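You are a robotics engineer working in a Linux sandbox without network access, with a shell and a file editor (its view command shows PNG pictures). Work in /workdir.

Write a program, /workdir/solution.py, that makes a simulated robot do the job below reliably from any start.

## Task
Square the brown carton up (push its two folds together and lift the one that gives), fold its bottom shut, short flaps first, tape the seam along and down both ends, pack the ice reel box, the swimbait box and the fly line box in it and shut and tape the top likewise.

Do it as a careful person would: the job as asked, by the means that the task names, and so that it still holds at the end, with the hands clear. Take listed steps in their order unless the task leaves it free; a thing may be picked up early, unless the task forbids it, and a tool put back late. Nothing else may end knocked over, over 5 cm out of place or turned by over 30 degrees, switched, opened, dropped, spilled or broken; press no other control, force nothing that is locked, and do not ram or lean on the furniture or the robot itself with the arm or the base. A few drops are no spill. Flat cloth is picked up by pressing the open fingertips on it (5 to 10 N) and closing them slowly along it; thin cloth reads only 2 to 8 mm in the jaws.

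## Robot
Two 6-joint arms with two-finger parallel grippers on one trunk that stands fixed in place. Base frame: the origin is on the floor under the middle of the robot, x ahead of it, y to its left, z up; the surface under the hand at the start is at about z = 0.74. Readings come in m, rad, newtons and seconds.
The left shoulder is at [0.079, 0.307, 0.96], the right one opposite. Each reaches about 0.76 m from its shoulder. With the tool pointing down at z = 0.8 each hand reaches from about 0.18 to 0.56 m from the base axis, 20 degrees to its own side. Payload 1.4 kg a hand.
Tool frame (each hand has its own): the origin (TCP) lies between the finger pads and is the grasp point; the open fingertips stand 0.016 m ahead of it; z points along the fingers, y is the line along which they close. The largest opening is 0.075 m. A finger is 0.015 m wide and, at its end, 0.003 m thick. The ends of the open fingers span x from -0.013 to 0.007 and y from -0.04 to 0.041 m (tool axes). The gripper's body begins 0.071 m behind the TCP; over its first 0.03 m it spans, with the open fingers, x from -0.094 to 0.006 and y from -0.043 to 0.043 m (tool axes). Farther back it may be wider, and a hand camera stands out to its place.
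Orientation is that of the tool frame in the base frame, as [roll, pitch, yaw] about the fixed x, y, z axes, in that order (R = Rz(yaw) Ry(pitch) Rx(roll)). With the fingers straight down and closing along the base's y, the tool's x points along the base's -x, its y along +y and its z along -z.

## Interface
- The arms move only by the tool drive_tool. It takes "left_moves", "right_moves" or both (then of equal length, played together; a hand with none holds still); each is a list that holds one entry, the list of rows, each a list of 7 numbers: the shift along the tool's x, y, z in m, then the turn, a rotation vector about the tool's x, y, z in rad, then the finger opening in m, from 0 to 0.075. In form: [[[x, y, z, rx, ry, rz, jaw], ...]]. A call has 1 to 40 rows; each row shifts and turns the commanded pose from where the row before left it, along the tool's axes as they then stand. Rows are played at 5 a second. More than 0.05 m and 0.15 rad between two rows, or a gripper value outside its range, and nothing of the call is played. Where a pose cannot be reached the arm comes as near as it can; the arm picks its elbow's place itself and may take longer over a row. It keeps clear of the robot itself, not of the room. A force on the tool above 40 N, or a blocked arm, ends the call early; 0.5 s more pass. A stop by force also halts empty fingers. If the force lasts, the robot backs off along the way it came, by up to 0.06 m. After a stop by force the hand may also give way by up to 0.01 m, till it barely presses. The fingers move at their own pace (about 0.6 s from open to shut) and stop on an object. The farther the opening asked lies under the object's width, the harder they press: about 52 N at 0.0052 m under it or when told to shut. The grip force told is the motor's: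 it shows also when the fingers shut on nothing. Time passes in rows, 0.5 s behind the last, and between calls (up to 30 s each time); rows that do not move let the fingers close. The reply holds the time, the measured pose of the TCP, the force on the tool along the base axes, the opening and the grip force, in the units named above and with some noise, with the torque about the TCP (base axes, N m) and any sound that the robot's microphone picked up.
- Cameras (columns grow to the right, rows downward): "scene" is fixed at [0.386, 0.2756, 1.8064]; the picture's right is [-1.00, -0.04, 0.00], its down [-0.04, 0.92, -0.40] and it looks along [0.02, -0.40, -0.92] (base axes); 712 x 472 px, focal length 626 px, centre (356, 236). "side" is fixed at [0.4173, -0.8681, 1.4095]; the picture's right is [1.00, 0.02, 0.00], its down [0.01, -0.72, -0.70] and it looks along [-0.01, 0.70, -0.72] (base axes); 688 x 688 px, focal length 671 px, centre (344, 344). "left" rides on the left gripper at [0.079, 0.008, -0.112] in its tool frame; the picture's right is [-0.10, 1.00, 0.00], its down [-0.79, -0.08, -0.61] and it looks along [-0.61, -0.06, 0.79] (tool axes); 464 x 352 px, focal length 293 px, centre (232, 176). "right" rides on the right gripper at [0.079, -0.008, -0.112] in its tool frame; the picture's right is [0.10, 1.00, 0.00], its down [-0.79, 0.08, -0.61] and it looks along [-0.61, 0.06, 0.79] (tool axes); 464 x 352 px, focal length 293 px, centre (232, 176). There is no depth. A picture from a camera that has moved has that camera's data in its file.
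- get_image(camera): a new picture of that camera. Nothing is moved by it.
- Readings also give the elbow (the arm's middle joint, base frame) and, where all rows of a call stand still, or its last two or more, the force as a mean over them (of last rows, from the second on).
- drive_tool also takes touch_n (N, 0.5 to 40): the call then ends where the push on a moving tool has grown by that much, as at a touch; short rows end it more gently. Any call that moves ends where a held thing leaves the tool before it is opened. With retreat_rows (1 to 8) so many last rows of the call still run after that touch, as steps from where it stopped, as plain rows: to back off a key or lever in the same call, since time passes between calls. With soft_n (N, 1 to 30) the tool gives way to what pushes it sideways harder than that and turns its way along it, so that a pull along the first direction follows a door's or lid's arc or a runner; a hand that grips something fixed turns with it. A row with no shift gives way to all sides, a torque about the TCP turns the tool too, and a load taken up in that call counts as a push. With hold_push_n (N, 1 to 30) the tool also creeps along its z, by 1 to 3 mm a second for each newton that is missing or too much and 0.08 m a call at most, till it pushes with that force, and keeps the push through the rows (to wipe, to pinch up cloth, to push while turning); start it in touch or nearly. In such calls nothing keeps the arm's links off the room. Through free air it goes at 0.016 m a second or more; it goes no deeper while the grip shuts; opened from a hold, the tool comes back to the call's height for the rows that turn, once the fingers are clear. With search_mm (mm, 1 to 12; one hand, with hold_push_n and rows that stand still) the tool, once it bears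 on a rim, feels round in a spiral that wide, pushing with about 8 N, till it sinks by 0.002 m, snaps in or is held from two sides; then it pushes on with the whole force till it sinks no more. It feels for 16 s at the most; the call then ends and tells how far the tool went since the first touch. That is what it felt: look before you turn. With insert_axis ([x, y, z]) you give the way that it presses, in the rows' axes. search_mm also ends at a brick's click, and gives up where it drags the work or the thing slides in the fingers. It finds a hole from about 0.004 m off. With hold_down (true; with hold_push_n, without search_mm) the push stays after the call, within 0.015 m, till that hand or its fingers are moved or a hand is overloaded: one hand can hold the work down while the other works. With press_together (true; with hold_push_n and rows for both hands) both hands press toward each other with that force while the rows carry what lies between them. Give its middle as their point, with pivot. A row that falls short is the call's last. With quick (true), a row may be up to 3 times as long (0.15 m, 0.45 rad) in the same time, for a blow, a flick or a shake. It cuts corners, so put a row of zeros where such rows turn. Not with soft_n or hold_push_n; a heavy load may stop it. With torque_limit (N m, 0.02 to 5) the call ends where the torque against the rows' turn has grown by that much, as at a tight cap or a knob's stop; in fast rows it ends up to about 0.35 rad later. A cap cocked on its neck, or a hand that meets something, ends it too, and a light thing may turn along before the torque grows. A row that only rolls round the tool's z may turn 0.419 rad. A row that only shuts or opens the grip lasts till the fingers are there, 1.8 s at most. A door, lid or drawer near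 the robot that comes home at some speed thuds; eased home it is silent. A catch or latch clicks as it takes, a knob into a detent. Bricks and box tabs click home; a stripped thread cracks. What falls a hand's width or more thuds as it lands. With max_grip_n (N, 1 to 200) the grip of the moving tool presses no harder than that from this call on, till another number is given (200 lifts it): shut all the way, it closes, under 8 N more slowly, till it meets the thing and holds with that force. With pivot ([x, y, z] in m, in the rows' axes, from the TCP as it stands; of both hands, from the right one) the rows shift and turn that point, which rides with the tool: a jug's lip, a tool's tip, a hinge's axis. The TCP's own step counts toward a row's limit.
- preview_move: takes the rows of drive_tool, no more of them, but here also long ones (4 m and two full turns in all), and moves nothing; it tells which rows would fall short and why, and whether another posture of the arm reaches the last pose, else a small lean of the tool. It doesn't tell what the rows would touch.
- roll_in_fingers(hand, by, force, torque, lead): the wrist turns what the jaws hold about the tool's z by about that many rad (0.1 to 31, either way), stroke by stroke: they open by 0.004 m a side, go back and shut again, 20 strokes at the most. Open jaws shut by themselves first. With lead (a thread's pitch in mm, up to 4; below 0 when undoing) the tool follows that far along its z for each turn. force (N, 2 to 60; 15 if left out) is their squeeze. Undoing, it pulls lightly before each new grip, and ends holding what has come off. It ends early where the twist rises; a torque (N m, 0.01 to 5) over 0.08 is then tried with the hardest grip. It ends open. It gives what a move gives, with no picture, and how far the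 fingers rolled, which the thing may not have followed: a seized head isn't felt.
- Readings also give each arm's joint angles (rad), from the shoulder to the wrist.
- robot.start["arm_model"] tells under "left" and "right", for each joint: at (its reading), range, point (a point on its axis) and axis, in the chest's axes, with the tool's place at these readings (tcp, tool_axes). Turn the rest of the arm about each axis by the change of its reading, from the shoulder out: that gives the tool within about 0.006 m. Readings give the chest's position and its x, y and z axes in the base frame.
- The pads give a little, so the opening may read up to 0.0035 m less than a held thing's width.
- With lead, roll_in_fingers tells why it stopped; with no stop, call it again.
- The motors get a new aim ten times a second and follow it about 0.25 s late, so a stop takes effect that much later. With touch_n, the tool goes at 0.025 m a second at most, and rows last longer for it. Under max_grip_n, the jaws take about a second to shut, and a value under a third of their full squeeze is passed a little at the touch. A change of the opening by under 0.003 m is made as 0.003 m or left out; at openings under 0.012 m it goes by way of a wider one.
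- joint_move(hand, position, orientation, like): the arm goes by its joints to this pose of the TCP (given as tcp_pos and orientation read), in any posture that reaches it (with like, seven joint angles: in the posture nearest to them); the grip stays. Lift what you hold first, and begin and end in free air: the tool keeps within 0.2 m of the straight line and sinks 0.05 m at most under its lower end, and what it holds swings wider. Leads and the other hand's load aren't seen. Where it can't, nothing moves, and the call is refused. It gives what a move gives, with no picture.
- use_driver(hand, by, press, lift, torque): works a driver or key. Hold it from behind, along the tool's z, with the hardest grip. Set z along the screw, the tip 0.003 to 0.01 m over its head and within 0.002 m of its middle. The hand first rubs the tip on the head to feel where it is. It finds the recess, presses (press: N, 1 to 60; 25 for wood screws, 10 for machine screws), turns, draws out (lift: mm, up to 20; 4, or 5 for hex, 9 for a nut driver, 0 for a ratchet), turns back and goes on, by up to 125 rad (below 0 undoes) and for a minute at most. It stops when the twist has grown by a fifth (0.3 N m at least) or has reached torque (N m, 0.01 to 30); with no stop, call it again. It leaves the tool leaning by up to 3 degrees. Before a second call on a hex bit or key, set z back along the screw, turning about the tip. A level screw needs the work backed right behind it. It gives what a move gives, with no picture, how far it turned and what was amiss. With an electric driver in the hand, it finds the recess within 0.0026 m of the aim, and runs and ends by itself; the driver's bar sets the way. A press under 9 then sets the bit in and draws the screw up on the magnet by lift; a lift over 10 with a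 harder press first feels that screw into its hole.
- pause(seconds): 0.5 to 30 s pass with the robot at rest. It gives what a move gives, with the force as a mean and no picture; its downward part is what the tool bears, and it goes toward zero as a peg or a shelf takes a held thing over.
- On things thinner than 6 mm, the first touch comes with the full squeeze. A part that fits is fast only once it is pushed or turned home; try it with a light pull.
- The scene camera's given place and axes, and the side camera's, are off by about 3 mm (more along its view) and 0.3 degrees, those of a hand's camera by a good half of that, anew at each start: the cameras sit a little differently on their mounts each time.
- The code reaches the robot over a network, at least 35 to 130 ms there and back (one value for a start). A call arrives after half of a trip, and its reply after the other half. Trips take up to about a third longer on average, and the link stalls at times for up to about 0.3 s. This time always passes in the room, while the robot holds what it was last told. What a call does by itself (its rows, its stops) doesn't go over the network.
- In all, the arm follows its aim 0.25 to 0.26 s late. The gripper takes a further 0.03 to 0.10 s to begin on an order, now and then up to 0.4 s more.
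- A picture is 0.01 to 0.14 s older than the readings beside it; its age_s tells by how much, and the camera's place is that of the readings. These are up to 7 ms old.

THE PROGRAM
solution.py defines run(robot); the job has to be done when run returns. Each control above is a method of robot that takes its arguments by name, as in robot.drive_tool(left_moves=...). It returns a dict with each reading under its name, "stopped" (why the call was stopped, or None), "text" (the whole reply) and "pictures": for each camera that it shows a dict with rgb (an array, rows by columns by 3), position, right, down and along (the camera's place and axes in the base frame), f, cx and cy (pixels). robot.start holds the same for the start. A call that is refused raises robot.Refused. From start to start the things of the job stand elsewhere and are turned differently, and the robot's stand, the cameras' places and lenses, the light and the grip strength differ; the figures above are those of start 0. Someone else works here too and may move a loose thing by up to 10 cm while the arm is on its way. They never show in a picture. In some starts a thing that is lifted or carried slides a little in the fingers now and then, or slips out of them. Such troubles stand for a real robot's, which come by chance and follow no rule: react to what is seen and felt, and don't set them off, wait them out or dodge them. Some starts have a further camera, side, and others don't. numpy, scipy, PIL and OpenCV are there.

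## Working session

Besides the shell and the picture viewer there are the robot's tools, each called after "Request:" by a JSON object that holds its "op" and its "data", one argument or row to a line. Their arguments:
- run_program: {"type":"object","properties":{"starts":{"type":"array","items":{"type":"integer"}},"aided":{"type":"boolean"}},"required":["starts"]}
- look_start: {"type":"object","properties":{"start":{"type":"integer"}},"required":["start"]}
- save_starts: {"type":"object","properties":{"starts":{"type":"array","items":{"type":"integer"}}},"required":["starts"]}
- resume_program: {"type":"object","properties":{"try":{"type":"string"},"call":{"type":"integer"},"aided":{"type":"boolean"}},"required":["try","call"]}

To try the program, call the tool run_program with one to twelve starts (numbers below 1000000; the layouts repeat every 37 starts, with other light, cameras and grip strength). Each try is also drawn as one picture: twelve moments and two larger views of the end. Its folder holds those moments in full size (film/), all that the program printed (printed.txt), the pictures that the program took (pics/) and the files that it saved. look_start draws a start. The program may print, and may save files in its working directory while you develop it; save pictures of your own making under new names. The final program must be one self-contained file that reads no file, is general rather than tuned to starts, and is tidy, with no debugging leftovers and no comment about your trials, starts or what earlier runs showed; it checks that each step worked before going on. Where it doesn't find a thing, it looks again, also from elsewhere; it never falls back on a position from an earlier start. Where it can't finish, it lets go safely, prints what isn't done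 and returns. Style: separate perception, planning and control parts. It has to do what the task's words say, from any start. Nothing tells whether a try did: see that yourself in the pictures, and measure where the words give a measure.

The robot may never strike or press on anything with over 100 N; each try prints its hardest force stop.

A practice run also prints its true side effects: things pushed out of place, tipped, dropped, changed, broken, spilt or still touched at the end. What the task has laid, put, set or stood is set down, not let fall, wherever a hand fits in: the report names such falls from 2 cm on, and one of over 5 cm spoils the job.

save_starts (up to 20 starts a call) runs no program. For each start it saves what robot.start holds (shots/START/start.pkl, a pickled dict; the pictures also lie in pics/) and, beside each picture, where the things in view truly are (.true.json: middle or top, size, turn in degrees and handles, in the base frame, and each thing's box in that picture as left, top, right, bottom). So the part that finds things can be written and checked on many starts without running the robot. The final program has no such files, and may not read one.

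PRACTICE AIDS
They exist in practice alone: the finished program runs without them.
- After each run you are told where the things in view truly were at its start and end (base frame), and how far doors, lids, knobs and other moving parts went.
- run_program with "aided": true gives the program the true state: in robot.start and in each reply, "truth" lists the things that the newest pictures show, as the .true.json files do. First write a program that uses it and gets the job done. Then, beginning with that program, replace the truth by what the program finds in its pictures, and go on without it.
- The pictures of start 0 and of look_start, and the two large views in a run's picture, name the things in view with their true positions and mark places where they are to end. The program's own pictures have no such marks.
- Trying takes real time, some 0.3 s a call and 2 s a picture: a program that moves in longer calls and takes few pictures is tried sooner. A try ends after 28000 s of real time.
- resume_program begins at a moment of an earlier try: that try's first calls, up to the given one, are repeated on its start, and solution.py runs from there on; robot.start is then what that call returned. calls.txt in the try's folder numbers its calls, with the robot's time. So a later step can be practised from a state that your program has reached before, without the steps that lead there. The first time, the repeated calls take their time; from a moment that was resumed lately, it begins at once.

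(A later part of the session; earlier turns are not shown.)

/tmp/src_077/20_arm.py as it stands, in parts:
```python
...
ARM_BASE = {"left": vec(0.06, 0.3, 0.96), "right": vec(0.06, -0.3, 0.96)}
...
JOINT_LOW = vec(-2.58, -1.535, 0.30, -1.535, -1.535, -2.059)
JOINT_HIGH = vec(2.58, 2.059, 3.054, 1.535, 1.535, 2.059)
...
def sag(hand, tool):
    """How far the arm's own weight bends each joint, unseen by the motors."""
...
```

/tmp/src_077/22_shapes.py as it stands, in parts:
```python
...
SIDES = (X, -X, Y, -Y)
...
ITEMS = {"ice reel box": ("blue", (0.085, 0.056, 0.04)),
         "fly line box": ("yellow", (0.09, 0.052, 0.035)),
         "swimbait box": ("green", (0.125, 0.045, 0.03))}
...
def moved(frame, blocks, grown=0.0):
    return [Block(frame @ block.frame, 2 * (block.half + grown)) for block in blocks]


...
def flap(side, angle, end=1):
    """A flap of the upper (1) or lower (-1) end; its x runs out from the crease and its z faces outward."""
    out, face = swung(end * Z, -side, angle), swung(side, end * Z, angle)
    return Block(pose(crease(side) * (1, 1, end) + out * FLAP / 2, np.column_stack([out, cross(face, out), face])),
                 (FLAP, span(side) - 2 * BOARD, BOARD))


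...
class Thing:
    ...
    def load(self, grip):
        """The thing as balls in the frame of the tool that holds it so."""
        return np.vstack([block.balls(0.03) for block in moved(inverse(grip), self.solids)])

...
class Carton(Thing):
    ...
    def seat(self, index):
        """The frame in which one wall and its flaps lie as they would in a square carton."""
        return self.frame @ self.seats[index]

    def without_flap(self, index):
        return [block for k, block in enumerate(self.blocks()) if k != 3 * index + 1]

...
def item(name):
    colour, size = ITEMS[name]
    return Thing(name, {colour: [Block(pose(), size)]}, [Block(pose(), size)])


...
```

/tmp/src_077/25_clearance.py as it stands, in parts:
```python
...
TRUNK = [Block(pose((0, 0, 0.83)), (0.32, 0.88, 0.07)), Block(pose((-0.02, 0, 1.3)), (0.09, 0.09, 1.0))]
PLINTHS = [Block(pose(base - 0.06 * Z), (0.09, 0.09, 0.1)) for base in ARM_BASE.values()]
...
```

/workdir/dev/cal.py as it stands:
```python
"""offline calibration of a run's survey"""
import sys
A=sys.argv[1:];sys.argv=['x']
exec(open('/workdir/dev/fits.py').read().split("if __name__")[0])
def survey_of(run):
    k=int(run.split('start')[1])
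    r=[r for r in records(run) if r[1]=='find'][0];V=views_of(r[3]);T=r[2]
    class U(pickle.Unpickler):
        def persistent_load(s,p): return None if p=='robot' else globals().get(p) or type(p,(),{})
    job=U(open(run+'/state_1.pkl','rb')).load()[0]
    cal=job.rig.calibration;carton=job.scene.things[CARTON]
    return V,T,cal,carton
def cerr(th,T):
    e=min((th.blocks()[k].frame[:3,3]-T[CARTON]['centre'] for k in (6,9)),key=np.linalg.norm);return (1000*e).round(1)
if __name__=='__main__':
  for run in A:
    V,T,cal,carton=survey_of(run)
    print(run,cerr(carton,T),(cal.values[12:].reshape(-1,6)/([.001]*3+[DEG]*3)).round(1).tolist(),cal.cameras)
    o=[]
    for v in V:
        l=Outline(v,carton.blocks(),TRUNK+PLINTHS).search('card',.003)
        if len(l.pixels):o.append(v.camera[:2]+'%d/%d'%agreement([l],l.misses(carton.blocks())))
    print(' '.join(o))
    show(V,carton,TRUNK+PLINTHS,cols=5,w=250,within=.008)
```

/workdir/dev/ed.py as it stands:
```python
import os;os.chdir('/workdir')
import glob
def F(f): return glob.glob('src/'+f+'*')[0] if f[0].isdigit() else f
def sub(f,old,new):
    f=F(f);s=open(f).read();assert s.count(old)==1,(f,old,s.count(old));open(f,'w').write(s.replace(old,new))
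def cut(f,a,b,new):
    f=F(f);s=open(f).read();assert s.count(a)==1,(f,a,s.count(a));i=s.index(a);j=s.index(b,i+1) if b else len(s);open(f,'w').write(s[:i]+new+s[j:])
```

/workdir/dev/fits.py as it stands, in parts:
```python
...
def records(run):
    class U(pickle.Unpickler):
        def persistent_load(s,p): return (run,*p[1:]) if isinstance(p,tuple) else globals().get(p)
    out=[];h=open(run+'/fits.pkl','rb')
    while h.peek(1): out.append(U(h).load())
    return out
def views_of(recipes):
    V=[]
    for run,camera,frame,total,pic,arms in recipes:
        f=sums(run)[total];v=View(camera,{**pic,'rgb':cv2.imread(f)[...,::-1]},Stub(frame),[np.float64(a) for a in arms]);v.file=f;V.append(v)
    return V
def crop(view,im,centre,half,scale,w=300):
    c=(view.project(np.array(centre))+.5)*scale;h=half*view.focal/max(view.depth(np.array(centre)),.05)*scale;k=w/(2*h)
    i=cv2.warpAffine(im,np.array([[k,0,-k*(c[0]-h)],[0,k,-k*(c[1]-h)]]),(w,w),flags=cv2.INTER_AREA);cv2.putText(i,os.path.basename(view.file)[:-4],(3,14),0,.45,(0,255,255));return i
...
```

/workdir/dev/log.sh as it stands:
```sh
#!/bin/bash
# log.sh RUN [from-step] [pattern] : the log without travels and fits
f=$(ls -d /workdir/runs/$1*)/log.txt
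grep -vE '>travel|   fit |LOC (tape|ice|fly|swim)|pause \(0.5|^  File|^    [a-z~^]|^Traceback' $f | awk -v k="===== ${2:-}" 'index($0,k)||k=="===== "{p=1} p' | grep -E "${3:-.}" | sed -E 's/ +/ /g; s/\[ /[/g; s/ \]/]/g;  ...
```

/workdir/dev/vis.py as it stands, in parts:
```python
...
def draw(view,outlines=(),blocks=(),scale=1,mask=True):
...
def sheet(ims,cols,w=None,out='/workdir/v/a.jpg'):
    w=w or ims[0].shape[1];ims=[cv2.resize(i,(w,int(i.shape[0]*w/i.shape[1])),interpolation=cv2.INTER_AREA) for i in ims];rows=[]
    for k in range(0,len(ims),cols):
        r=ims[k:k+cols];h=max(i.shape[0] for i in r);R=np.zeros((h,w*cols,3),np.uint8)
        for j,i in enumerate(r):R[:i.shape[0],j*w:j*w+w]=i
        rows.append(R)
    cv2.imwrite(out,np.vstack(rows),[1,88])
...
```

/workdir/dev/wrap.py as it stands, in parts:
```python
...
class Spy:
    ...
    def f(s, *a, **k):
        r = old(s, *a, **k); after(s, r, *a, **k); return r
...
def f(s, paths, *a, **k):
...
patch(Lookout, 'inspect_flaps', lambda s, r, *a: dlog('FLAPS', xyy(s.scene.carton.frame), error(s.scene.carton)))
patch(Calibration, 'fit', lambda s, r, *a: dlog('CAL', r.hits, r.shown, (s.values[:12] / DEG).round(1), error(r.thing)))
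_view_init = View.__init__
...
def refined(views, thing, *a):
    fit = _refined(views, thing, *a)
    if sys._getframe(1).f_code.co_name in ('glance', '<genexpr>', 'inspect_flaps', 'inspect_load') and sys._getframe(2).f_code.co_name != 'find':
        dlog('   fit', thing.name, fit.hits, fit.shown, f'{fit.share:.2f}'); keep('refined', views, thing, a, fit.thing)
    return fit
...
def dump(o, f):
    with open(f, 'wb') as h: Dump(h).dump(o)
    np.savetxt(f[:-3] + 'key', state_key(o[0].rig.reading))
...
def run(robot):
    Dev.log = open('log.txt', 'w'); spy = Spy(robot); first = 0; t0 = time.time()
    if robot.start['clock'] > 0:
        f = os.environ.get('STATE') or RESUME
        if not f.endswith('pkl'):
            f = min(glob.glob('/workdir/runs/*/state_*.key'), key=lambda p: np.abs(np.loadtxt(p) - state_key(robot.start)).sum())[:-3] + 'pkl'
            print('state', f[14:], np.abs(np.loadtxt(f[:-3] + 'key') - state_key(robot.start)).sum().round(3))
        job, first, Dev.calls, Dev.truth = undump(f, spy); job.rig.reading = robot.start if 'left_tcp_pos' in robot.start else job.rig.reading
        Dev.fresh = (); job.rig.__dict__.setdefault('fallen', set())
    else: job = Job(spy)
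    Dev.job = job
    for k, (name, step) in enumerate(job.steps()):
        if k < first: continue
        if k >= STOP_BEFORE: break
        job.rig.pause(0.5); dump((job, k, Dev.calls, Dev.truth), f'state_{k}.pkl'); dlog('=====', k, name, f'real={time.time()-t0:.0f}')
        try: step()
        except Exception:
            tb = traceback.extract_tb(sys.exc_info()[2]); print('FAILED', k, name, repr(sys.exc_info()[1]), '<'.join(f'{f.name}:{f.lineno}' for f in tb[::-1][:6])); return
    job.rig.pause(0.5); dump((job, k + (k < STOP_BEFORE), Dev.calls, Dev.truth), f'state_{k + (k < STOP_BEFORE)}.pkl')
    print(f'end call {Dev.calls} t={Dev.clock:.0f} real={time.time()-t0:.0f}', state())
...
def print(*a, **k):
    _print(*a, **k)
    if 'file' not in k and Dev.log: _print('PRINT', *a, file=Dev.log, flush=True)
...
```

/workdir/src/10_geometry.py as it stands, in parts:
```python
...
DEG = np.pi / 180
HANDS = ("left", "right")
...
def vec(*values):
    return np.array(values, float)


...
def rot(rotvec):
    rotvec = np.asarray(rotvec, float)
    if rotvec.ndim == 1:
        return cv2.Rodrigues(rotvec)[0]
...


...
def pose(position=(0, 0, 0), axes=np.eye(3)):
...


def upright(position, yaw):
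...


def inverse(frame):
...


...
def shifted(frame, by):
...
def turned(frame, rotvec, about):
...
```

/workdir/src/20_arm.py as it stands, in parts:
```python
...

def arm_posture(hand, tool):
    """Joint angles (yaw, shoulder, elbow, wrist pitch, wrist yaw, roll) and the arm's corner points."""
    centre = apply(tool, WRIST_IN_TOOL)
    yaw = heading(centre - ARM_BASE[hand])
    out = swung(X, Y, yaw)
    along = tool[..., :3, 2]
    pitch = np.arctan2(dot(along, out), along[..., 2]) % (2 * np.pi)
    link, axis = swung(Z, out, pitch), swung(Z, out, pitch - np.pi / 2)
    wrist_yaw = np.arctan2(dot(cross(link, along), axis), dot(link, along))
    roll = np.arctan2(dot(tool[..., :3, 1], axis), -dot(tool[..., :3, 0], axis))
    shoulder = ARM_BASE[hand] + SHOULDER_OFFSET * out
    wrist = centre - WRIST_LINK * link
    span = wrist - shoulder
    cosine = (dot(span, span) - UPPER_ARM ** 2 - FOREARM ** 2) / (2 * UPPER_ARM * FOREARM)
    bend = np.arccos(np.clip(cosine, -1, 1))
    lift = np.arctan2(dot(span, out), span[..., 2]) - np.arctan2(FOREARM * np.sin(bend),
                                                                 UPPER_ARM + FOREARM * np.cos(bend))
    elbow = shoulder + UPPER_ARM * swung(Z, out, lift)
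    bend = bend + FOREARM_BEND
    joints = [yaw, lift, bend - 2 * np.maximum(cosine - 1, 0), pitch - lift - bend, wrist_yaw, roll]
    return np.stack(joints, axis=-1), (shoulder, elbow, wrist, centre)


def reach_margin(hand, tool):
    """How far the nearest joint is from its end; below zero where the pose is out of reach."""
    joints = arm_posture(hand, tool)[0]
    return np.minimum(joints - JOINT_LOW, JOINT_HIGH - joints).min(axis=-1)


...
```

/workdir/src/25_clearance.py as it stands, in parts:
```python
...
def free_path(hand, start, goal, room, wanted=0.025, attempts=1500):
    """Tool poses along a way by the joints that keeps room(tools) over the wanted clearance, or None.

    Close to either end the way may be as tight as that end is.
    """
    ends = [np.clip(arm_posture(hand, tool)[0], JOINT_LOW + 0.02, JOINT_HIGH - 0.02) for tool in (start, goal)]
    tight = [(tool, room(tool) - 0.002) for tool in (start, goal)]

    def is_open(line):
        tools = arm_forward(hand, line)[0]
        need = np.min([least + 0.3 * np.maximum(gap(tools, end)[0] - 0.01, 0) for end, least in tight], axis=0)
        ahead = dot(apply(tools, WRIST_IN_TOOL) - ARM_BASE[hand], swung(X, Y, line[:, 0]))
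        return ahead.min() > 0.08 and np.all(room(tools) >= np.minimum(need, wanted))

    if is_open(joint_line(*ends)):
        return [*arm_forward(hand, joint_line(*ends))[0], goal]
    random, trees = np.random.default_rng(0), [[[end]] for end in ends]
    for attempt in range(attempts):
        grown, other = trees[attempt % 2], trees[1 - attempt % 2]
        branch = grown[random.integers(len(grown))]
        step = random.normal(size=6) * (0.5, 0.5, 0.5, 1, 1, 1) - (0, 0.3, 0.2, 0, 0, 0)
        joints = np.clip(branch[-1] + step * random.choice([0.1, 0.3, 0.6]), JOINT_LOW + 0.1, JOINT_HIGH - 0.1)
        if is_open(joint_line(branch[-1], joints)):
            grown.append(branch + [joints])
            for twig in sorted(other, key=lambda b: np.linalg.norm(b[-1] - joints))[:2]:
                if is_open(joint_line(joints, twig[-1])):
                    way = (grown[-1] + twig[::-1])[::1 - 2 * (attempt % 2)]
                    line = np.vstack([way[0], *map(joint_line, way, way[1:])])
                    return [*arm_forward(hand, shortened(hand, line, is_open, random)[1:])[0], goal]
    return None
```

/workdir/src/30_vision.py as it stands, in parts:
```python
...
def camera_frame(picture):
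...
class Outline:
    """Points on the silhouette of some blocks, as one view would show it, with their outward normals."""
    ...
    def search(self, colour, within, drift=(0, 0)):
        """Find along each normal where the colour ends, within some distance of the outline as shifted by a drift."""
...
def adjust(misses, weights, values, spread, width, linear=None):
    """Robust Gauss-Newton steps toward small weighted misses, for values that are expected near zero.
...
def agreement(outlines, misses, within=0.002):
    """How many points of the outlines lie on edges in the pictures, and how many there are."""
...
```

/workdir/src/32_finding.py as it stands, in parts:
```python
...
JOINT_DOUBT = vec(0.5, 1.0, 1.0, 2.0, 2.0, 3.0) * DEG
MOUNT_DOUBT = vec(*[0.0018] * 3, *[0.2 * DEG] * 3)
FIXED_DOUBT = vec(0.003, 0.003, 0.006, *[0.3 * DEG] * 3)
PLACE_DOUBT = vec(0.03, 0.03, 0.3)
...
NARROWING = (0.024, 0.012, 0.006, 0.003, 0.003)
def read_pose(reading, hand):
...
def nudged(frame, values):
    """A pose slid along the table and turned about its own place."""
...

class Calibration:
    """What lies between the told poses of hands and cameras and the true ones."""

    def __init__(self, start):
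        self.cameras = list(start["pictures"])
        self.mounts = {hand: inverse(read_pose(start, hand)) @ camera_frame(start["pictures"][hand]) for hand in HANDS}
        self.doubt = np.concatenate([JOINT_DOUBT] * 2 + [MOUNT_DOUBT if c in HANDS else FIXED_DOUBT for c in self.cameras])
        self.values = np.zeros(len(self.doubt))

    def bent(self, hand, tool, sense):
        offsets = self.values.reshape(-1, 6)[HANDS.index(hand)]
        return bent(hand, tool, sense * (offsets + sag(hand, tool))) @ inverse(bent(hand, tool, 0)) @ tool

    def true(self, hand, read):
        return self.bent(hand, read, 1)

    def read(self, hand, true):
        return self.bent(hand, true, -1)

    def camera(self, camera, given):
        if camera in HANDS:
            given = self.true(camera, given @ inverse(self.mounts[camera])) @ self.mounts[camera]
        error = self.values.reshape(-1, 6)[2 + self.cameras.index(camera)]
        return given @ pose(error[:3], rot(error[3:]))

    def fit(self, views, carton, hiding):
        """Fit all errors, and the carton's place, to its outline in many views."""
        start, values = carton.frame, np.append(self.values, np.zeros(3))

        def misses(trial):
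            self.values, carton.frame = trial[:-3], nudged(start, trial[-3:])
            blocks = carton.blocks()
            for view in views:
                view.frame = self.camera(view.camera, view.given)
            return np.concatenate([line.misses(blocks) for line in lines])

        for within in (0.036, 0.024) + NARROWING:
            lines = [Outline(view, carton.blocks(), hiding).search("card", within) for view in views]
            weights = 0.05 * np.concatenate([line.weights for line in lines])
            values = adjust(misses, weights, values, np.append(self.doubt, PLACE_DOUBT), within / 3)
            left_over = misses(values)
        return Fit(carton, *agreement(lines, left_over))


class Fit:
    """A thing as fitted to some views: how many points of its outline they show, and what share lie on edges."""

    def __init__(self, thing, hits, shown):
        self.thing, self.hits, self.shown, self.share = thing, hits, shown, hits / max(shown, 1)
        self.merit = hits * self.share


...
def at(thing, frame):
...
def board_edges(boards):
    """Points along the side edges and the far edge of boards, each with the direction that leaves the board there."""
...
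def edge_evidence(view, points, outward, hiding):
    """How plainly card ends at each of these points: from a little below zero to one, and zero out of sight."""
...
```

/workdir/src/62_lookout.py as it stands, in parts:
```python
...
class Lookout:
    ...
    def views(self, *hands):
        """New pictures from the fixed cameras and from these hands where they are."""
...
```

```bash
cd /workdir && cat > /tmp/e.py <<'E'
exec(open('/workdir/dev/ed.py').read())
sub('32','''MOUNT_DOUBT = ''','''BASE_DOUBT, BASE_LEAN = vec(0.003, 0.003, 0.002, 0.3 * DEG, 0.45 * DEG, 0.1 * DEG), -0.7 * DEG * Y
MOUNT_DOUBT = ''')
cut('32','class Calibration:','class Fit:','''class Calibration:
    """What lies between the told poses of hands and cameras and the true ones.

    Each joint reads a little off. The readings are made good for the fingertips in front of the shoulder,
    which acts as a shift of the arm's base.
    """

    def __init__(self, start):
        self.cameras = list(start["pictures"])
        self.mounts = {hand: inverse(read_pose(start, hand)) @ camera_frame(start["pictures"][hand]) for hand in HANDS}
        self.doubt = np.concatenate([JOINT_DOUBT, BASE_DOUBT] * 2
                                    + [MOUNT_DOUBT if camera in HANDS else FIXED_DOUBT for camera in self.cameras])
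        self.take(np.zeros(len(self.doubt)))

    def take(self, values):
        self.values, self.offsets, self.bases = values, {}, {}
        for hand, (offsets, base) in zip(HANDS, values[:24].reshape(2, 2, 6)):
            home = pose(ARM_BASE[hand] + (0.31, 0, -0.1), rot(np.pi * Y))
            shift = base[:3] + (bent(hand, home, 0) - bent(hand, home, offsets))[:3, 3]
            self.offsets[hand], self.bases[hand] = offsets, shifted(turned(pose(), BASE_LEAN + base[3:], home[:3, 3]), shift)
            ARM_ERRORS[hand] = self.bases[hand], offsets + sag(hand, home)

    def bent(self, hand, tool, sense):
        return bent(hand, tool, sense * (self.offsets[hand] + sag(hand, tool))) @ inverse(bent(hand, tool, 0)) @ tool

    def true(self, hand, read):
        return self.bases[hand] @ self.bent(hand, read, 1)

    def read(self, hand, true):
        return self.bent(hand, inverse(self.bases[hand]) @ true, -1)

    def camera(self, camera, given):
        if camera in HANDS:
            given = self.true(camera, given @ inverse(self.mounts[camera])) @ self.mounts[camera]
        error = self.values[24:].reshape(-1, 6)[self.cameras.index(camera)]
        return given @ pose(error[:3], rot(error[3:]))

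    def fit(self, views, carton, hiding):
        """Fit all errors, and the carton's place, to its outline in many views."""
        start, count = carton.frame, len(self.values)
        spread = np.concatenate([self.doubt, PLACE_DOUBT / 3, np.full(2 * len(views), 0.001)])
        values = np.zeros(len(spread))

        def misses(trial):
            self.take(trial[:count])
            carton.frame = nudged(start, trial[count:count + 3])
            for view in views:
                view.frame = self.camera(view.camera, view.given)
            blocks = carton.blocks()
            return np.concatenate([line.misses(blocks) for line in lines])

        for within in (0.036, 0.03) + NARROWING:
            lines = [Outline(view, carton.blocks(), hiding).search("card", within) for view in views]
            drifts = block_diag(*[line.normals for line in lines])
            values = adjust(misses, 0.15 * np.concatenate([line.weights for line in lines]), values, spread, within / 3, drifts)
            left_over = misses(values)
        return Fit(carton, *agreement(lines, left_over))


''')
sub('20','''

def arm_posture(''','''# The pose of each arm's base and the angles of its joints, beside what the readings take them for; set by the calibration.
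ARM_ERRORS = dict.fromkeys(HANDS, (np.eye(4), np.zeros(6)))


def arm_posture(''')
sub('20','''    joints = arm_posture(hand, tool)[0]
    return np.minimum(joints - JOINT_LOW''','''    base, offsets = ARM_ERRORS[hand]
    joints = arm_posture(hand, inverse(base) @ tool)[0] - offsets
    return np.minimum(joints - JOINT_LOW''')
sub('25','''    ends = [np.clip(arm_posture(hand, tool)[0], JOINT_LOW + 0.02, JOINT_HIGH - 0.02) for tool in (start, goal)]
''','''    low, high = JOINT_LOW + ARM_ERRORS[hand][1], JOINT_HIGH + ARM_ERRORS[hand][1]
    ends = [np.clip(arm_posture(hand, tool)[0], low + 0.02, high - 0.02) for tool in (start, goal)]
''')
sub('25','JOINT_LOW + 0.1, JOINT_HIGH - 0.1)','low + 0.1, high - 0.1)')
E
python3 /tmp/e.py; grep -n "JOINT_LOW\|JOINT_HIGH" src/4* src/[67]*
sed -i "s/dlog('CAL', r.hits, r.shown, (s.values\[:12\] \/ DEG).round(1), error(r.thing))/dlog('CAL', r.hits, r.shown, [(s.offsets[h] \/ DEG).round(1) for h in HANDS], error(r.thing))/; s/Dev.fresh = (); job.rig.__dict__.setdefault('fallen', set())/Dev.fresh = (); job.rig.calibration.take(job.rig.calibration.values)/; s/rig.__dict__.setdefault(\"fallen\", set())/rig.calibration.take(rig.calibration.values)/" dev/wrap.py
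cat > /tmp/t.py <<'E'
import sys
B=sys.argv[1:]
exec(open('/workdir/dev/cal.py').read().split("if __name__=='__main__':\n  for")[0])
for run in B:
    V,T,cal,carton=survey_of(run)
    S=pickle.load(open(f'shots/{run[-1]}/start.pkl','rb'));old=cal;cal=Calibration(S)
    for v in V:v.frame=cal.camera(v.camera,v.given)
    rough=refined([v for v in V if v.camera not in HANDS],carton,TRUNK,(.03,)+NARROWING).thing
    t0=time.time();f=cal.fit(V,rough,TRUNK+PLINTHS)
    print(run,f.hits,f.shown,cerr(f.thing,T)[:2],[(cal.offsets[h]/DEG).round(1) for h in HANDS],(cal.values[:24].reshape(4,6)[1::2]/([.001]*3+[DEG]*3)).round(1).ravel(),round(time.time()-t0))
    for n in ITEMS:
        t=T[n];th=at(item(n),upright(vec(*t['centre']),t['yaw']*DEG));g=refined(V,th,TRUNK);print('   ',n[:3],(1000*(g.thing.frame-th.frame)[:2,3]).round(1),round(g.share,2),end='')
    def oldtrue(h,p):return bent(h,p,old.values[6*HANDS.index(h):][:6]+sag(h,p))
    P=pose((.42,-.19,.85),rot(np.pi*Y));print('  new-old',[(1000*(cal.true(h,P)-oldtrue(h,P))[:3,3]).round() for h in HANDS])
    pickle.dump(cal.values,open(run+'/newcal.pkl','wb'))
E
(python3 /tmp/t.py runs/077_start{4,0,1} > /tmp/a.txt &  python3 /tmp/t.py runs/077_start{3,2,5} > /tmp/b.txt; wait); cat /tmp/a.txt /tmp/b.txt | sed -E 's/ +/ /g; s/array//g'
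```

```text
src/42_plan_looks.py:9:    joints = random.uniform(JOINT_LOW + 0.2, JOINT_HIGH - 0.2, (200000, 6))
runs/077_start4 1393 1779 [1. 0.1] [([ 0.1, -0.4, 0.5, 0.8, 0.3, 7.4]), ([ 0.4, -0.5, 0.4, 3.7, -0.6, -1. ])] [ 1. 0.1 2.3 -0.1 -0. 0. 2.4 1.1 3.1 0.3 -0.2 0. ] 6
 ice [ 0.1 -0.5] 0.74 fly [-0.5 1. ] 0.74 swi [-0.1 -1.8] 0.64 new-old [([ 192., -123., -441.]), ([17., 3., -3.])]
runs/077_start0 1485 1750 [-1.5 1.7] [([ 0.4, -0.1, -0.1, -1.1, -2. , -2.3]), ([-0.2, -0.2, 0.4, -1.5, 0.9, -1.2])] [ 1.2 -0.5 -0.3 0. -0.2 0. 0.3 2.6 1.7 0. -0.5 -0. ] 6
 ice [-1.7 2.4] 0.64 fly [-2.3 1.2] 0.85 swi [-2.8 2.7] 0.71 new-old [([ 123., -180., -442.]), ([-5., 3., -5.])]
runs/077_start1 1379 1816 [-1.2 0.3] [([-0.1, -0.3, 0.6, 0.1, 1.1, 2.3]), ([ 0.2, -0.5, 0.2, 0.2, -1. , -2. ])] [ 0.1 2.5 1.5 0. 0.3 -0. 0. -0.1 1.4 -0.1 -0.4 0. ] 5
 ice [-0.6 -0.1] 0.74 fly [-0.6 -0.5] 0.74 swi [-1.2 0.7] 0.73 new-old [([ 154., -152., -444.]), ([ 2., 2., -3.])]
runs/077_start3 1567 1828 [-0.8 -0.6] [([ 0. , -0.8, 0.1, -0.9, -0.2, -1.1]), ([ 0. , -0.5, 0.8, 1.6, 0.4, -0.6])] [ 0.3 1.1 1.5 -0.1 0.1 0. -0.5 -0.6 2.9 -0. -0.5 0. ] 6
 ice [-1.6 -0.7] 0.73 fly [ 0.5 -0.8] 0.7 swi [-1. -0.2] 0.76 new-old [([ 133., -177., -443.]), ([4., 4., 1.])]
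runs/077_start2 1478 1823 [-1.4 2.2] [([ 0.5, 0. , 0.6, -0.7, -0.6, -2. ]), ([-0.3, 0.2, -0.5, -0.9, 1. , -0.8])] [-0.3 -0.6 0.7 0.1 -0.1 0. 0.4 1.7 1.2 0.2 -0.2 -0. ] 6
 ice [-1.3 0.5] 0.76 fly [-1.3 0.9] 0.79 swi [-2. 1.6] 0.69 new-old [([ 122., -179., -440.]), ([-6., -2., -2.])]
runs/077_start5 1435 1721 [-0.6 0.2] [([ 0.2, 0.1, 0.5, -2.7, -0.1, 0.9]), ([-0.5, -0.4, 0.2, -2.1, 1.7, -4.6])] [ 0.2 -1.3 1.4 0.1 0. 0. 0.1 0.3 1.7 0. -0.4 -0. ] 6
 ice [0.3 0.1] 0.74 fly [-1.3 0.3] 0.66 swi [-0.3 -0.7] 0.66 new-old [([ 148., -178., -435.]), ([-8., -0., -3.])]
```

```bash
cd /workdir && sed -n '52,80p' src/42_plan_looks.py; cat src/49_plan_places.py; sed -n '/^def plan_straddle/,/^def plan_tuck/p' src/44_plan_flaps.py; bash dev/log.sh 077_start3 5 'LOC|FLAPS|PRINT' | tail -9 | cut -c1-200;  bash dev/log.sh 077_start4 3 | head -12 | cut -c1-220
```

```text
    """A pose to wait in, drawn back to the side, that hides little of the work from these fixed cameras."""
    yaw, out, height = grid(SIDE[hand] * np.arange(0.2, 1.3, 0.2), vec(0.2, 0.25), vec(0.96, 1.04, 1.12))
    outward = swung(X, Y, yaw)
    tools = pose(ARM_BASE[hand] * (1, 1, 0) + out[:, None] * outward + height[:, None] * Z,
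                 tool_axes(swung(-Z, outward, 3 * (height - 0.9)), -outward))
    balls = arm_balls(hand, tools, OPEN)[:, PALM.start:]
    score = np.minimum(reach_margin(hand, tools), 0.3) + 5 * np.minimum(own_room(arm_balls(hand, tools, OPEN)), 0.04)
    points = np.column_stack(grid(np.linspace(0.25, 0.55, 5), np.linspace(-0.35, 0.15, 7), (0.76, 0.9)))
    for eye in eyes:
        rays, toward = unit(points - eye), balls[..., :3] - eye
        misses = np.sqrt(dot(toward, toward)[..., None] - np.maximum(toward @ rays.T, 0) ** 2) - balls[..., 3:]
        score -= (misses.min(axis=1) < 0).mean(axis=1) + (np.linalg.norm(toward, axis=-1).min(axis=1) < 0.2)
    return tools[np.argmax(score - 0.05 * np.abs(np.abs(yaw) - 0.6))]


def plan_withdrawal(scene, hand, tool, opening, other_arm, load=None):
    """A short straight way out from wherever a hand has stopped."""
    back = -tool[:3, 2]
    home = unit((ARM_BASE[hand] + 0.2 * X - tool[:3, 3]) * (1, 1, 0))
    ways = unit(np.array([back, back + Z, Z + 0.01 * back, Z + home, back + home + Z, back + home, Z - home]))
    ends = shifted(tool, np.vstack([length * ways for length in (0.09, 0.06, 0.03)]))
    blocks = [block for thing in scene.things.values() for block in thing.blocks()] + TRUNK + [TABLE_BLOCK]
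    rooms = [np.minimum(clearance(balls, blocks), spacing(balls, other_arm) - 0.03)
             for balls in (arm_balls(hand, shifted(tool, share * (ends[:, :3, 3] - tool[:3, 3])), opening, load)
                           for share in (0.25, 0.5, 1))]
    score = np.minimum(rooms, 0.05).sum(axis=0) + np.minimum(reach_margin(hand, ends) - LEAST, 0)
    return ends[np.argmax(score)]


# ----------------------------------------------------------------------------------------------
# Planning: the places on the table at which both arms can do each part of the work
# ----------------------------------------------------------------------------------------------

SQUARING_PLACE = upright(vec(0.41, -0.06, TABLE), -105 * DEG)
LYING_PLACE = upright(vec(0.4, -0.1, TABLE), -118 * DEG)
TAPING_PLACE = upright(vec(0.425, -0.19, TABLE), -45 * DEG)
ROLLING_PLACES = upright(vec((0.35, -0.04, TABLE), (0.335, -0.03, TABLE), (0.43, 0.02, TABLE)), vec(-80, -82, -90) * DEG)
PACKING_PLACE = upright(vec(0.325, 0.055, TABLE), -52 * DEG)


def around(place, shift, turn):
    """Places near one, the nearest first."""
    steps = np.linspace(-1, 1, 9)
    x, y, yaw = grid(shift * steps, shift * steps, turn * steps[::2])
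    order = np.argsort(np.hypot(x, y) + 0.15 * np.abs(yaw), kind="stable")
    return shifted(place @ upright(vec(0, 0, 0), yaw), np.column_stack([x, y, 0 * x]))[order]


def free_places(scene, carton, places, attitude=np.eye(3), room=0.025, overhang=0.015):
    """The carton's poses at those places where it has the table under it and keeps clear of other things."""
    frames = carton.resting(places @ pose(axes=attitude))
    rim = apply(frames, at(carton, pose()).hull().rim(0, 0.03))
    free = clearance(with_radii(rim, np.zeros(rim.shape[1])), scene.blocks(CARTON) + TRUNK) > room
    support = scene.inland(rim).min(axis=1) + overhang
    return some(frames[free & (support > min(0, support[free].max(initial=-0.03) - 0.01))], "for the carton")


def either_way(frames):
    """Each pose and its half turn about the vertical."""
    return np.array([frame @ upright(vec(0, 0, 0), turn) for frame in frames for turn in (0, np.pi)])


def taping_places(scene):
    return free_places(scene.without(*ITEMS), Carton(0), around(TAPING_PLACE, 0.06, 10 * DEG))


def packing_places(scene):
    return free_places(scene, Carton(0, lower=[SHUT] * 4), around(PACKING_PLACE, 0.08, 30 * DEG), room=0.012)


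def plan_stand_up(scene):
    """The pinch that stands a lying carton on its far end, at the taping place if it can."""
    places = taping_places(scene)
    goals = either_way(np.concatenate([places[:1], places[3:20:8], places[40::40]]))
    return plan_pinch(scene, [scene.carton.resting(goal) for goal in goals], swinging_ways)


def lying_places(scene):
    """Poses for a lying carton at which the right hand can well take it by a flap, the best first."""
    grips, hovers, fits = pinches(scene.carton)
    frames = free_places(scene, scene.carton, around(LYING_PLACE, 0.06, 8 * DEG), rot(SHUT * X), 0.008, overhang=0.06)
    frames = frames[::len(frames) // 60 + 1]
    worths = [pinch_worths(scene, "right", frame @ grips, frame @ hovers, fits).max() for frame in frames]
    return frames[np.argsort(0.5 * gap(frames, scene.carton.frame)[0] - np.minimum(worths, 0.28))]


def rolling_places(scene, rolled=0):
    """Poses for a carton that is rolled toward the robot, a quarter turn at a time, till its open end is up."""
    carton = scene.carton
    quarter = int(carton.frame[2, 2] > -0.7) + rolled
    return free_places(scene, carton, around(ROLLING_PLACES[quarter], 0.04, 10 * DEG),
                       rot((2 + quarter) * SHUT * X), room=0.012)


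def squaring_worths(scene, places):
    """How good these places are for squaring the carton: in reach, on the table and clear of the other things."""
    room, support = flat_room(scene, places)
    return np.min([Squaring(places, FLAT).worth(scene.blocks(CARTON)), 20 * room, 10 * support + 0.1], axis=0)


def stand_up_worth(scene, place):
    return planned_worth(plan_stand_up, scene.having(Carton(0, frame=lying(place, SHUT))))


def plan_squaring_place(scene):
    """Where to square the carton, so that it is also handy for standing it up; and the worth of that place."""
    places = around(SQUARING_PLACE, 0.06, 8 * DEG)
    score = squaring_worths(scene, places)
    distance, angle = gap(places, SQUARING_PLACE)
    plans = []
    for index in np.argsort(distance + 0.15 * angle - np.minimum(score, 0.22))[:12]:
        plans.append((places[index], min(score[index], stand_up_worth(scene, places[index]) + 0.02)))
        if plans[-1][1] > 0.2:
            break
    return max(plans, key=lambda plan: plan[1])


def plan_straddle(scene, index):
    """A way down astride an end wall, with one finger outside it and the other on its folded flap."""
    carton, side = scene.carton, SIDES[index]
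    seat, across = carton.seat(index), cross(Z, side)
    tilt, camera, along = grid(np.arange(-45, 46, 3) * DEG, vec(-1, 1), np.arange(-0.03, 0.031, 0.01))
    axes = tool_axes(swung(-Z, across, tilt), camera[:, None] * across)
    spots = crease(side) - 0.015 * side + along[:, None] * across
    over, high, low = (seat @ placed(TIP, axes, spots + height * Z) for height in (0.095, 0.05, -0.037))
    beside = [block for k in LONGS for block in carton.blocks()[3 * k:3 * k + 2]] + scene.blocks(CARTON)
    ways, scores = [], []
    for hand in HANDS:
        outward = cross(unit((seat[:3, 3] - ARM_BASE[hand]) * (1, 1, 0)), Z)
        ways.append(np.array([placed(TIP, rot(18 * DEG * outward) @ over[:, :3, :3], apply(over, TIP)), high, low]))
        scores.append(worth(hand, ways[-1], STRADDLE, beside) - np.abs(along))
    hand, k = best(np.array(scores), "crease a short flap")
    return Clasp(HANDS[hand], ways[hand][:, k], astride=True)


def plan_tuck(scene):
PRINT trying again: the arms find no way to crease a short flap
[162 308s] LOC C (.436,-.207,.867,-40) [sc, si] err[-1.2 -6.4 1] -1.4d lean-1.5 up[90 63 0 84] w87? b 89 68 0? 0 t -0? -0? 1? 0 @.488,-.143,.866 y141 t90
PRINT trying again: the arms find no way to crease a short flap
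[164 308s] LOC C (.436,-.207,.867,-40) [sc, si] err[-1.3 -6.7 1] -1.4d lean-1.4 up[90 63 -1 84] w87? b 89 68 0? 0 t -0? -0? 1? 0 @.488,-.143,.866 y141 t90
PRINT trying again: the arms find no way to crease a short flap
[166 308s] LOC C (.436,-.207,.867,-40) [sc, si] err[-1.3 -6.7 1] -1.5d lean-1.4 up[90 63 -1 84] w87? b 89 68 0? 0 t -0? -0? 1? 0 @.488,-.143,.866 y141 t90
PRINT trying again: the arms find no way to crease a short flap
[168 308s] LOC C (.436,-.207,.867,-40) [sc, si] err[-1.1 -6.4 1] -1.3d lean-1.5 up[90 63 0 84] w87? b 89 68 0? 0 t -0? -0? 1? 0 @.488,-.143,.866 y141 t90
PRINT FAILED 5 folding the bottoms short flaps Stuck(too many attempts have failed) achieve:2416<shut_shorts:2627<run:2974
[91 158s] ===== 3 squaring the carton up real=190
[97 164s] find C 216 319 0.68 4
[97 164s] LOC C (.356,-.116,.746,-109) [sc, si, le, ri] err[-15 -2.6 -0.2] +0.4d lean-88.0 up[0 0 0 0] w2 b 0 0 0 0 t 0 0 0 0 @.395,-.043,.742 y-109 t0
[98 167s] square:2538 | l[.424 .088 .751] e[1 1 4] 0.3d F[0 1 2] g0 f1:table-4 | r[.298 -.278 .771] e[2 1 9] 0.7d F[0 -4 23] g75 f0:table+2 w2 b 0 0 0 0 t 0 0 0 0 @.395,-.043,.742 y-109 t0
[100 177s] square:2541 | l[.419 .076 .749] e[-1 -5 12] 3.0d F[0 4 12] g0 f4:lw-4 f0:table-6 | r[.352 -.117 .925] e[-1 -2 1] 0.9d F[-1 -2 0] g75 w90 b 0 0 0 0 t 0 0 0 0 @.395,-.041,.743 y-109 t1
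[101 179s] square:2542 | r[.358 -.103 .921] e[7 20 23] 7.2d F[1 0 22] g74 w100 b 0 0 0 0 t 2 0 0 0 @.395,-.041,.743 y-109 t1
[102 181s] square:2543 | l[.446 .149 .871] e[1 -4 0] 0.4d F[-1 0 0] g0 w100 b 0 0 0 0 t 2 0 0 0 @.395,-.041,.742 y-109 t0
[103 186s] ! [stopped in row 24 (right hand): the force on the tool passed its limit at 40 N (the readings are from after the stop); the commanded pose is now the measured one]
PRINT trying again: stopped in row 24 (right hand): the force on the tool passed its limit at 40 N (the readings are from after the stop); the commanded pose is now the measured one
[108 193s] find C 38 169 0.22 2
[108 193s] find C 38 169 0.22 2
[110 193s] find C 38 167 0.23 2
```

```bash
cd /workdir && bash dev/log.sh 077_start3 5 'LOC|FLAPS' | head -12 | tail -8 | cut -c1-170; cat dev/flaps.py | head -30; sed -n '1,51p' src/42_plan_looks.py
```

```text
[121 227s] FLAPS (.432,-.195,.867,-43) err[0.6 -4.9 1] -1.3d lean-1.8 up[60 -1 -1 0] w87 b 60 0 0 0 t 0 0 1 0 @.485,-.135,.866 y139 t90
[125 233s] LOC C (.431,-.195,.867,-41) [sc, si, ri] err[-1.3 -4 1] +0.0d lean-2.1 up[59 0 0 1] w87 b 60 0 0 0 t 0 0 1? 0 @.485,-.135,.866 y139 t90
[139 261s] LOC C (.434,-.203,.867,-41) [ri, le, sc, si] err[-1 -6 1] -2.4d lean-0.5 up[90 2 -1 0] w87 b 99 0 0 0 t 0 0 1 0 @.486,-.140,.866 y141 t90
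[139 261s] FLAPS (.434,-.203,.867,-41) err[-1.2 -5.9 1] -2.4d lean-0.4 up[90 -1 -1 0] w87 b 99 0 0 0 t 0 0 1 0 @.486,-.140,.866 y141 t90
[145 273s] LOC C (.435,-.201,.867,-41) [sc, si, le, ri] err[0.9 -4.5 1] -2.2d lean-1.7 up[90 0 0 1] w87 b 99 0 0 0 t 0 0 1? 0 @.486,-.140,.866 y141 t90
[157 296s] LOC C (.438,-.205,.867,-40) [le, ri, sc, si] err[0.4 -4.3 1] -1.7d lean-1.3 up[90 66 0 0] w87 b 89 68 0 0 t 0 0 1 0 @.488,-.143,.866 y141 t90
[157 296s] FLAPS (.437,-.205,.867,-40) err[-0.4 -4 1] -1.6d lean-0.7 up[90 67 0 84] w87 b 89 68 0 0 t 0 0 1 0 @.488,-.143,.866 y141 t90
[162 308s] LOC C (.436,-.207,.867,-40) [sc, si] err[-1.2 -6.4 1] -1.4d lean-1.5 up[90 63 0 84] w87? b 89 68 0? 0 t -0? -0? 1? 0 @.488,-.143,.866 y141 t90
"""flaps.py RUN.. : read all flaps in logged carton fits, against the truth"""
exec(open('/workdir/dev/fits.py').read().split("if __name__")[0])
def true_angles(T,c):
    out=[]
    for i in range(4):
        m=apply(c.seat(i),crease(SIDES[i]));fl=[t for n,t in T.items() if 'flap' in n and 'pivot' in t]
        t=min(fl,key=lambda t:np.linalg.norm(t['pivot']-m));out.append(t['now'] if np.linalg.norm(t['pivot']-m)<.03 else np.nan)
    return np.array(out)
if __name__=='__main__':
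  for run in sys.argv[1:]:
    for r in records(run):
        c=r[6]
        if r[1]!='refined' or c.name!=CARTON or c.is_flat() or not c.stands() or r[3][0][1] not in HANDS: continue
        V=views_of(r[3]);t=time.time();true=true_angles(r[2],c)
        read=[with_flap_read(V,c,i,r[5][0]).upper[i]/DEG for i in range(4)]
        wrong=[with_flap_read(V,c.folded([i],(0 if true[i]>20 else 58)*DEG),i,r[5][0]).upper[i]/DEG for i in range(4)]
        print(r[0],os.path.basename(V[0].file),'true',true.round(),'belief',(c.upper/DEG).round(),'read',np.round(read),'wrong prior',np.round(wrong),f'{(time.time()-t)/8:.2f}s')
# ----------------------------------------------------------------------------------------------
# Planning: where to look from, and where to wait
# ----------------------------------------------------------------------------------------------

@functools.cache
def postures(hand):
    """Many roomy postures of an arm over the table, as joint angles and tool poses."""
    random = np.random.default_rng(0)
    joints = random.uniform(JOINT_LOW + 0.2, JOINT_HIGH - 0.2, (200000, 6))
    joints[:, 0] = SIDE[hand] * random.uniform(-1.3, 0.7, len(joints))
    tools = arm_forward(hand, joints)[0]
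    x, _, z = tools[:, :3, 3].T
    keep = (x > 0.2) & (z > 0.8) & (z < 1.15) & (tools[:, 2, 2] < 0.2)
    keep &= np.abs(arm_posture(hand, tools)[0] - joints).max(axis=-1) < 0.01
    joints, tools = joints[keep], tools[keep]
    keep = own_room(arm_balls(hand, tools, OPEN)) > 0.04
    return joints[keep], tools[keep]


def stride(first, second):
    """How far apart two postures are, by the joint that takes longest."""
    return np.abs((first - second) * (1, 1, 1, 0.6, 0.5, 0.4)).max(axis=-1)


def plan_look(scene, hand, mount, now, other_arm, points, unlike=(), facing=None, distance=0.33):
    """A tool pose from which the hand's camera sees the points: near to the present one and unlike earlier ones.

    Where the points lie on a face, facing is its normal.
    """
    joints, tools = postures(hand)
    cameras = tools @ mount
    across, down, depth = np.moveaxis(apply(inverse(cameras), points), -1, 0)
    seen = (depth > 0.14) & (np.abs(across) < 0.7 * depth) & (down > -0.54 * depth) & (down < 0.2 * depth)
    score = seen.mean(axis=1) - 2 * np.abs(depth.mean(axis=1) - distance)
    score -= 0.15 * stride(joints, arm_posture(hand, now)[0])
    if len(unlike):
        earlier = arm_posture(hand, np.array(unlike))[0]
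        score += 0.5 * np.minimum(np.linalg.norm(joints[:, None] - earlier, axis=-1).min(axis=1), 1.6)
    if facing is not None:
        score += 1.5 * np.minimum(unit(cameras[:, :3, 3] - points.mean(axis=0)) @ facing, 0.75)
    order = np.argsort(-score)[:1500]
    balls = arm_balls(hand, tools[order], OPEN)
    order = order[(clearance(balls, scene.blocks() + [TABLE_BLOCK]) > 0.04) & (apart(balls, other_arm) > 0.25)][:80]
    if not len(order):
        raise Mishap("the arms find no way to take a look")
    hidden = [np.any([block.hides(eye, points) for block in TRUNK + scene.blocks()
                      if block.distance(points).max() > 0.005], axis=0).mean() for eye in cameras[order, :3, 3]]
    return tools[order[np.argmax(score[order] - hidden)]]


def plan_rest(hand, eyes):
```

```bash
cd /workdir && cat > /tmp/t.py <<'E'
import sys
sys.argv=['x']
exec(open('/workdir/dev/fits.py').read().split("if __name__")[0])
r=[r for r in records('runs/077_start3') if r[0]==157 and r[1]=='refined'][-1]
V=views_of(r[3]);c=r[6]
ims=[]
for v in V:
    sc=[edge_evidence(v,*board_edges(moved(c.seat(3),[flap(SIDES[3],a*DEG)])),r[5][0]+c.without_flap(3)).sum().round(1) for a in (0,84)];print(v.camera,sc)
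    ims.append(crop(v,draw(v,[],[c.blocks()[10]],2),c.frame[:3,3]+.05*Z,.17,2))
sheet(ims,4,300)
E
python3 /tmp/t.py
```

```text
left [np.float32(0.0), np.float32(-0.7)]
right [np.float32(-3.4), np.float32(5.1)]
scene [np.float32(4.4), np.float32(-0.5)]
side [np.float32(-0.3), np.float32(-0.7)]
```

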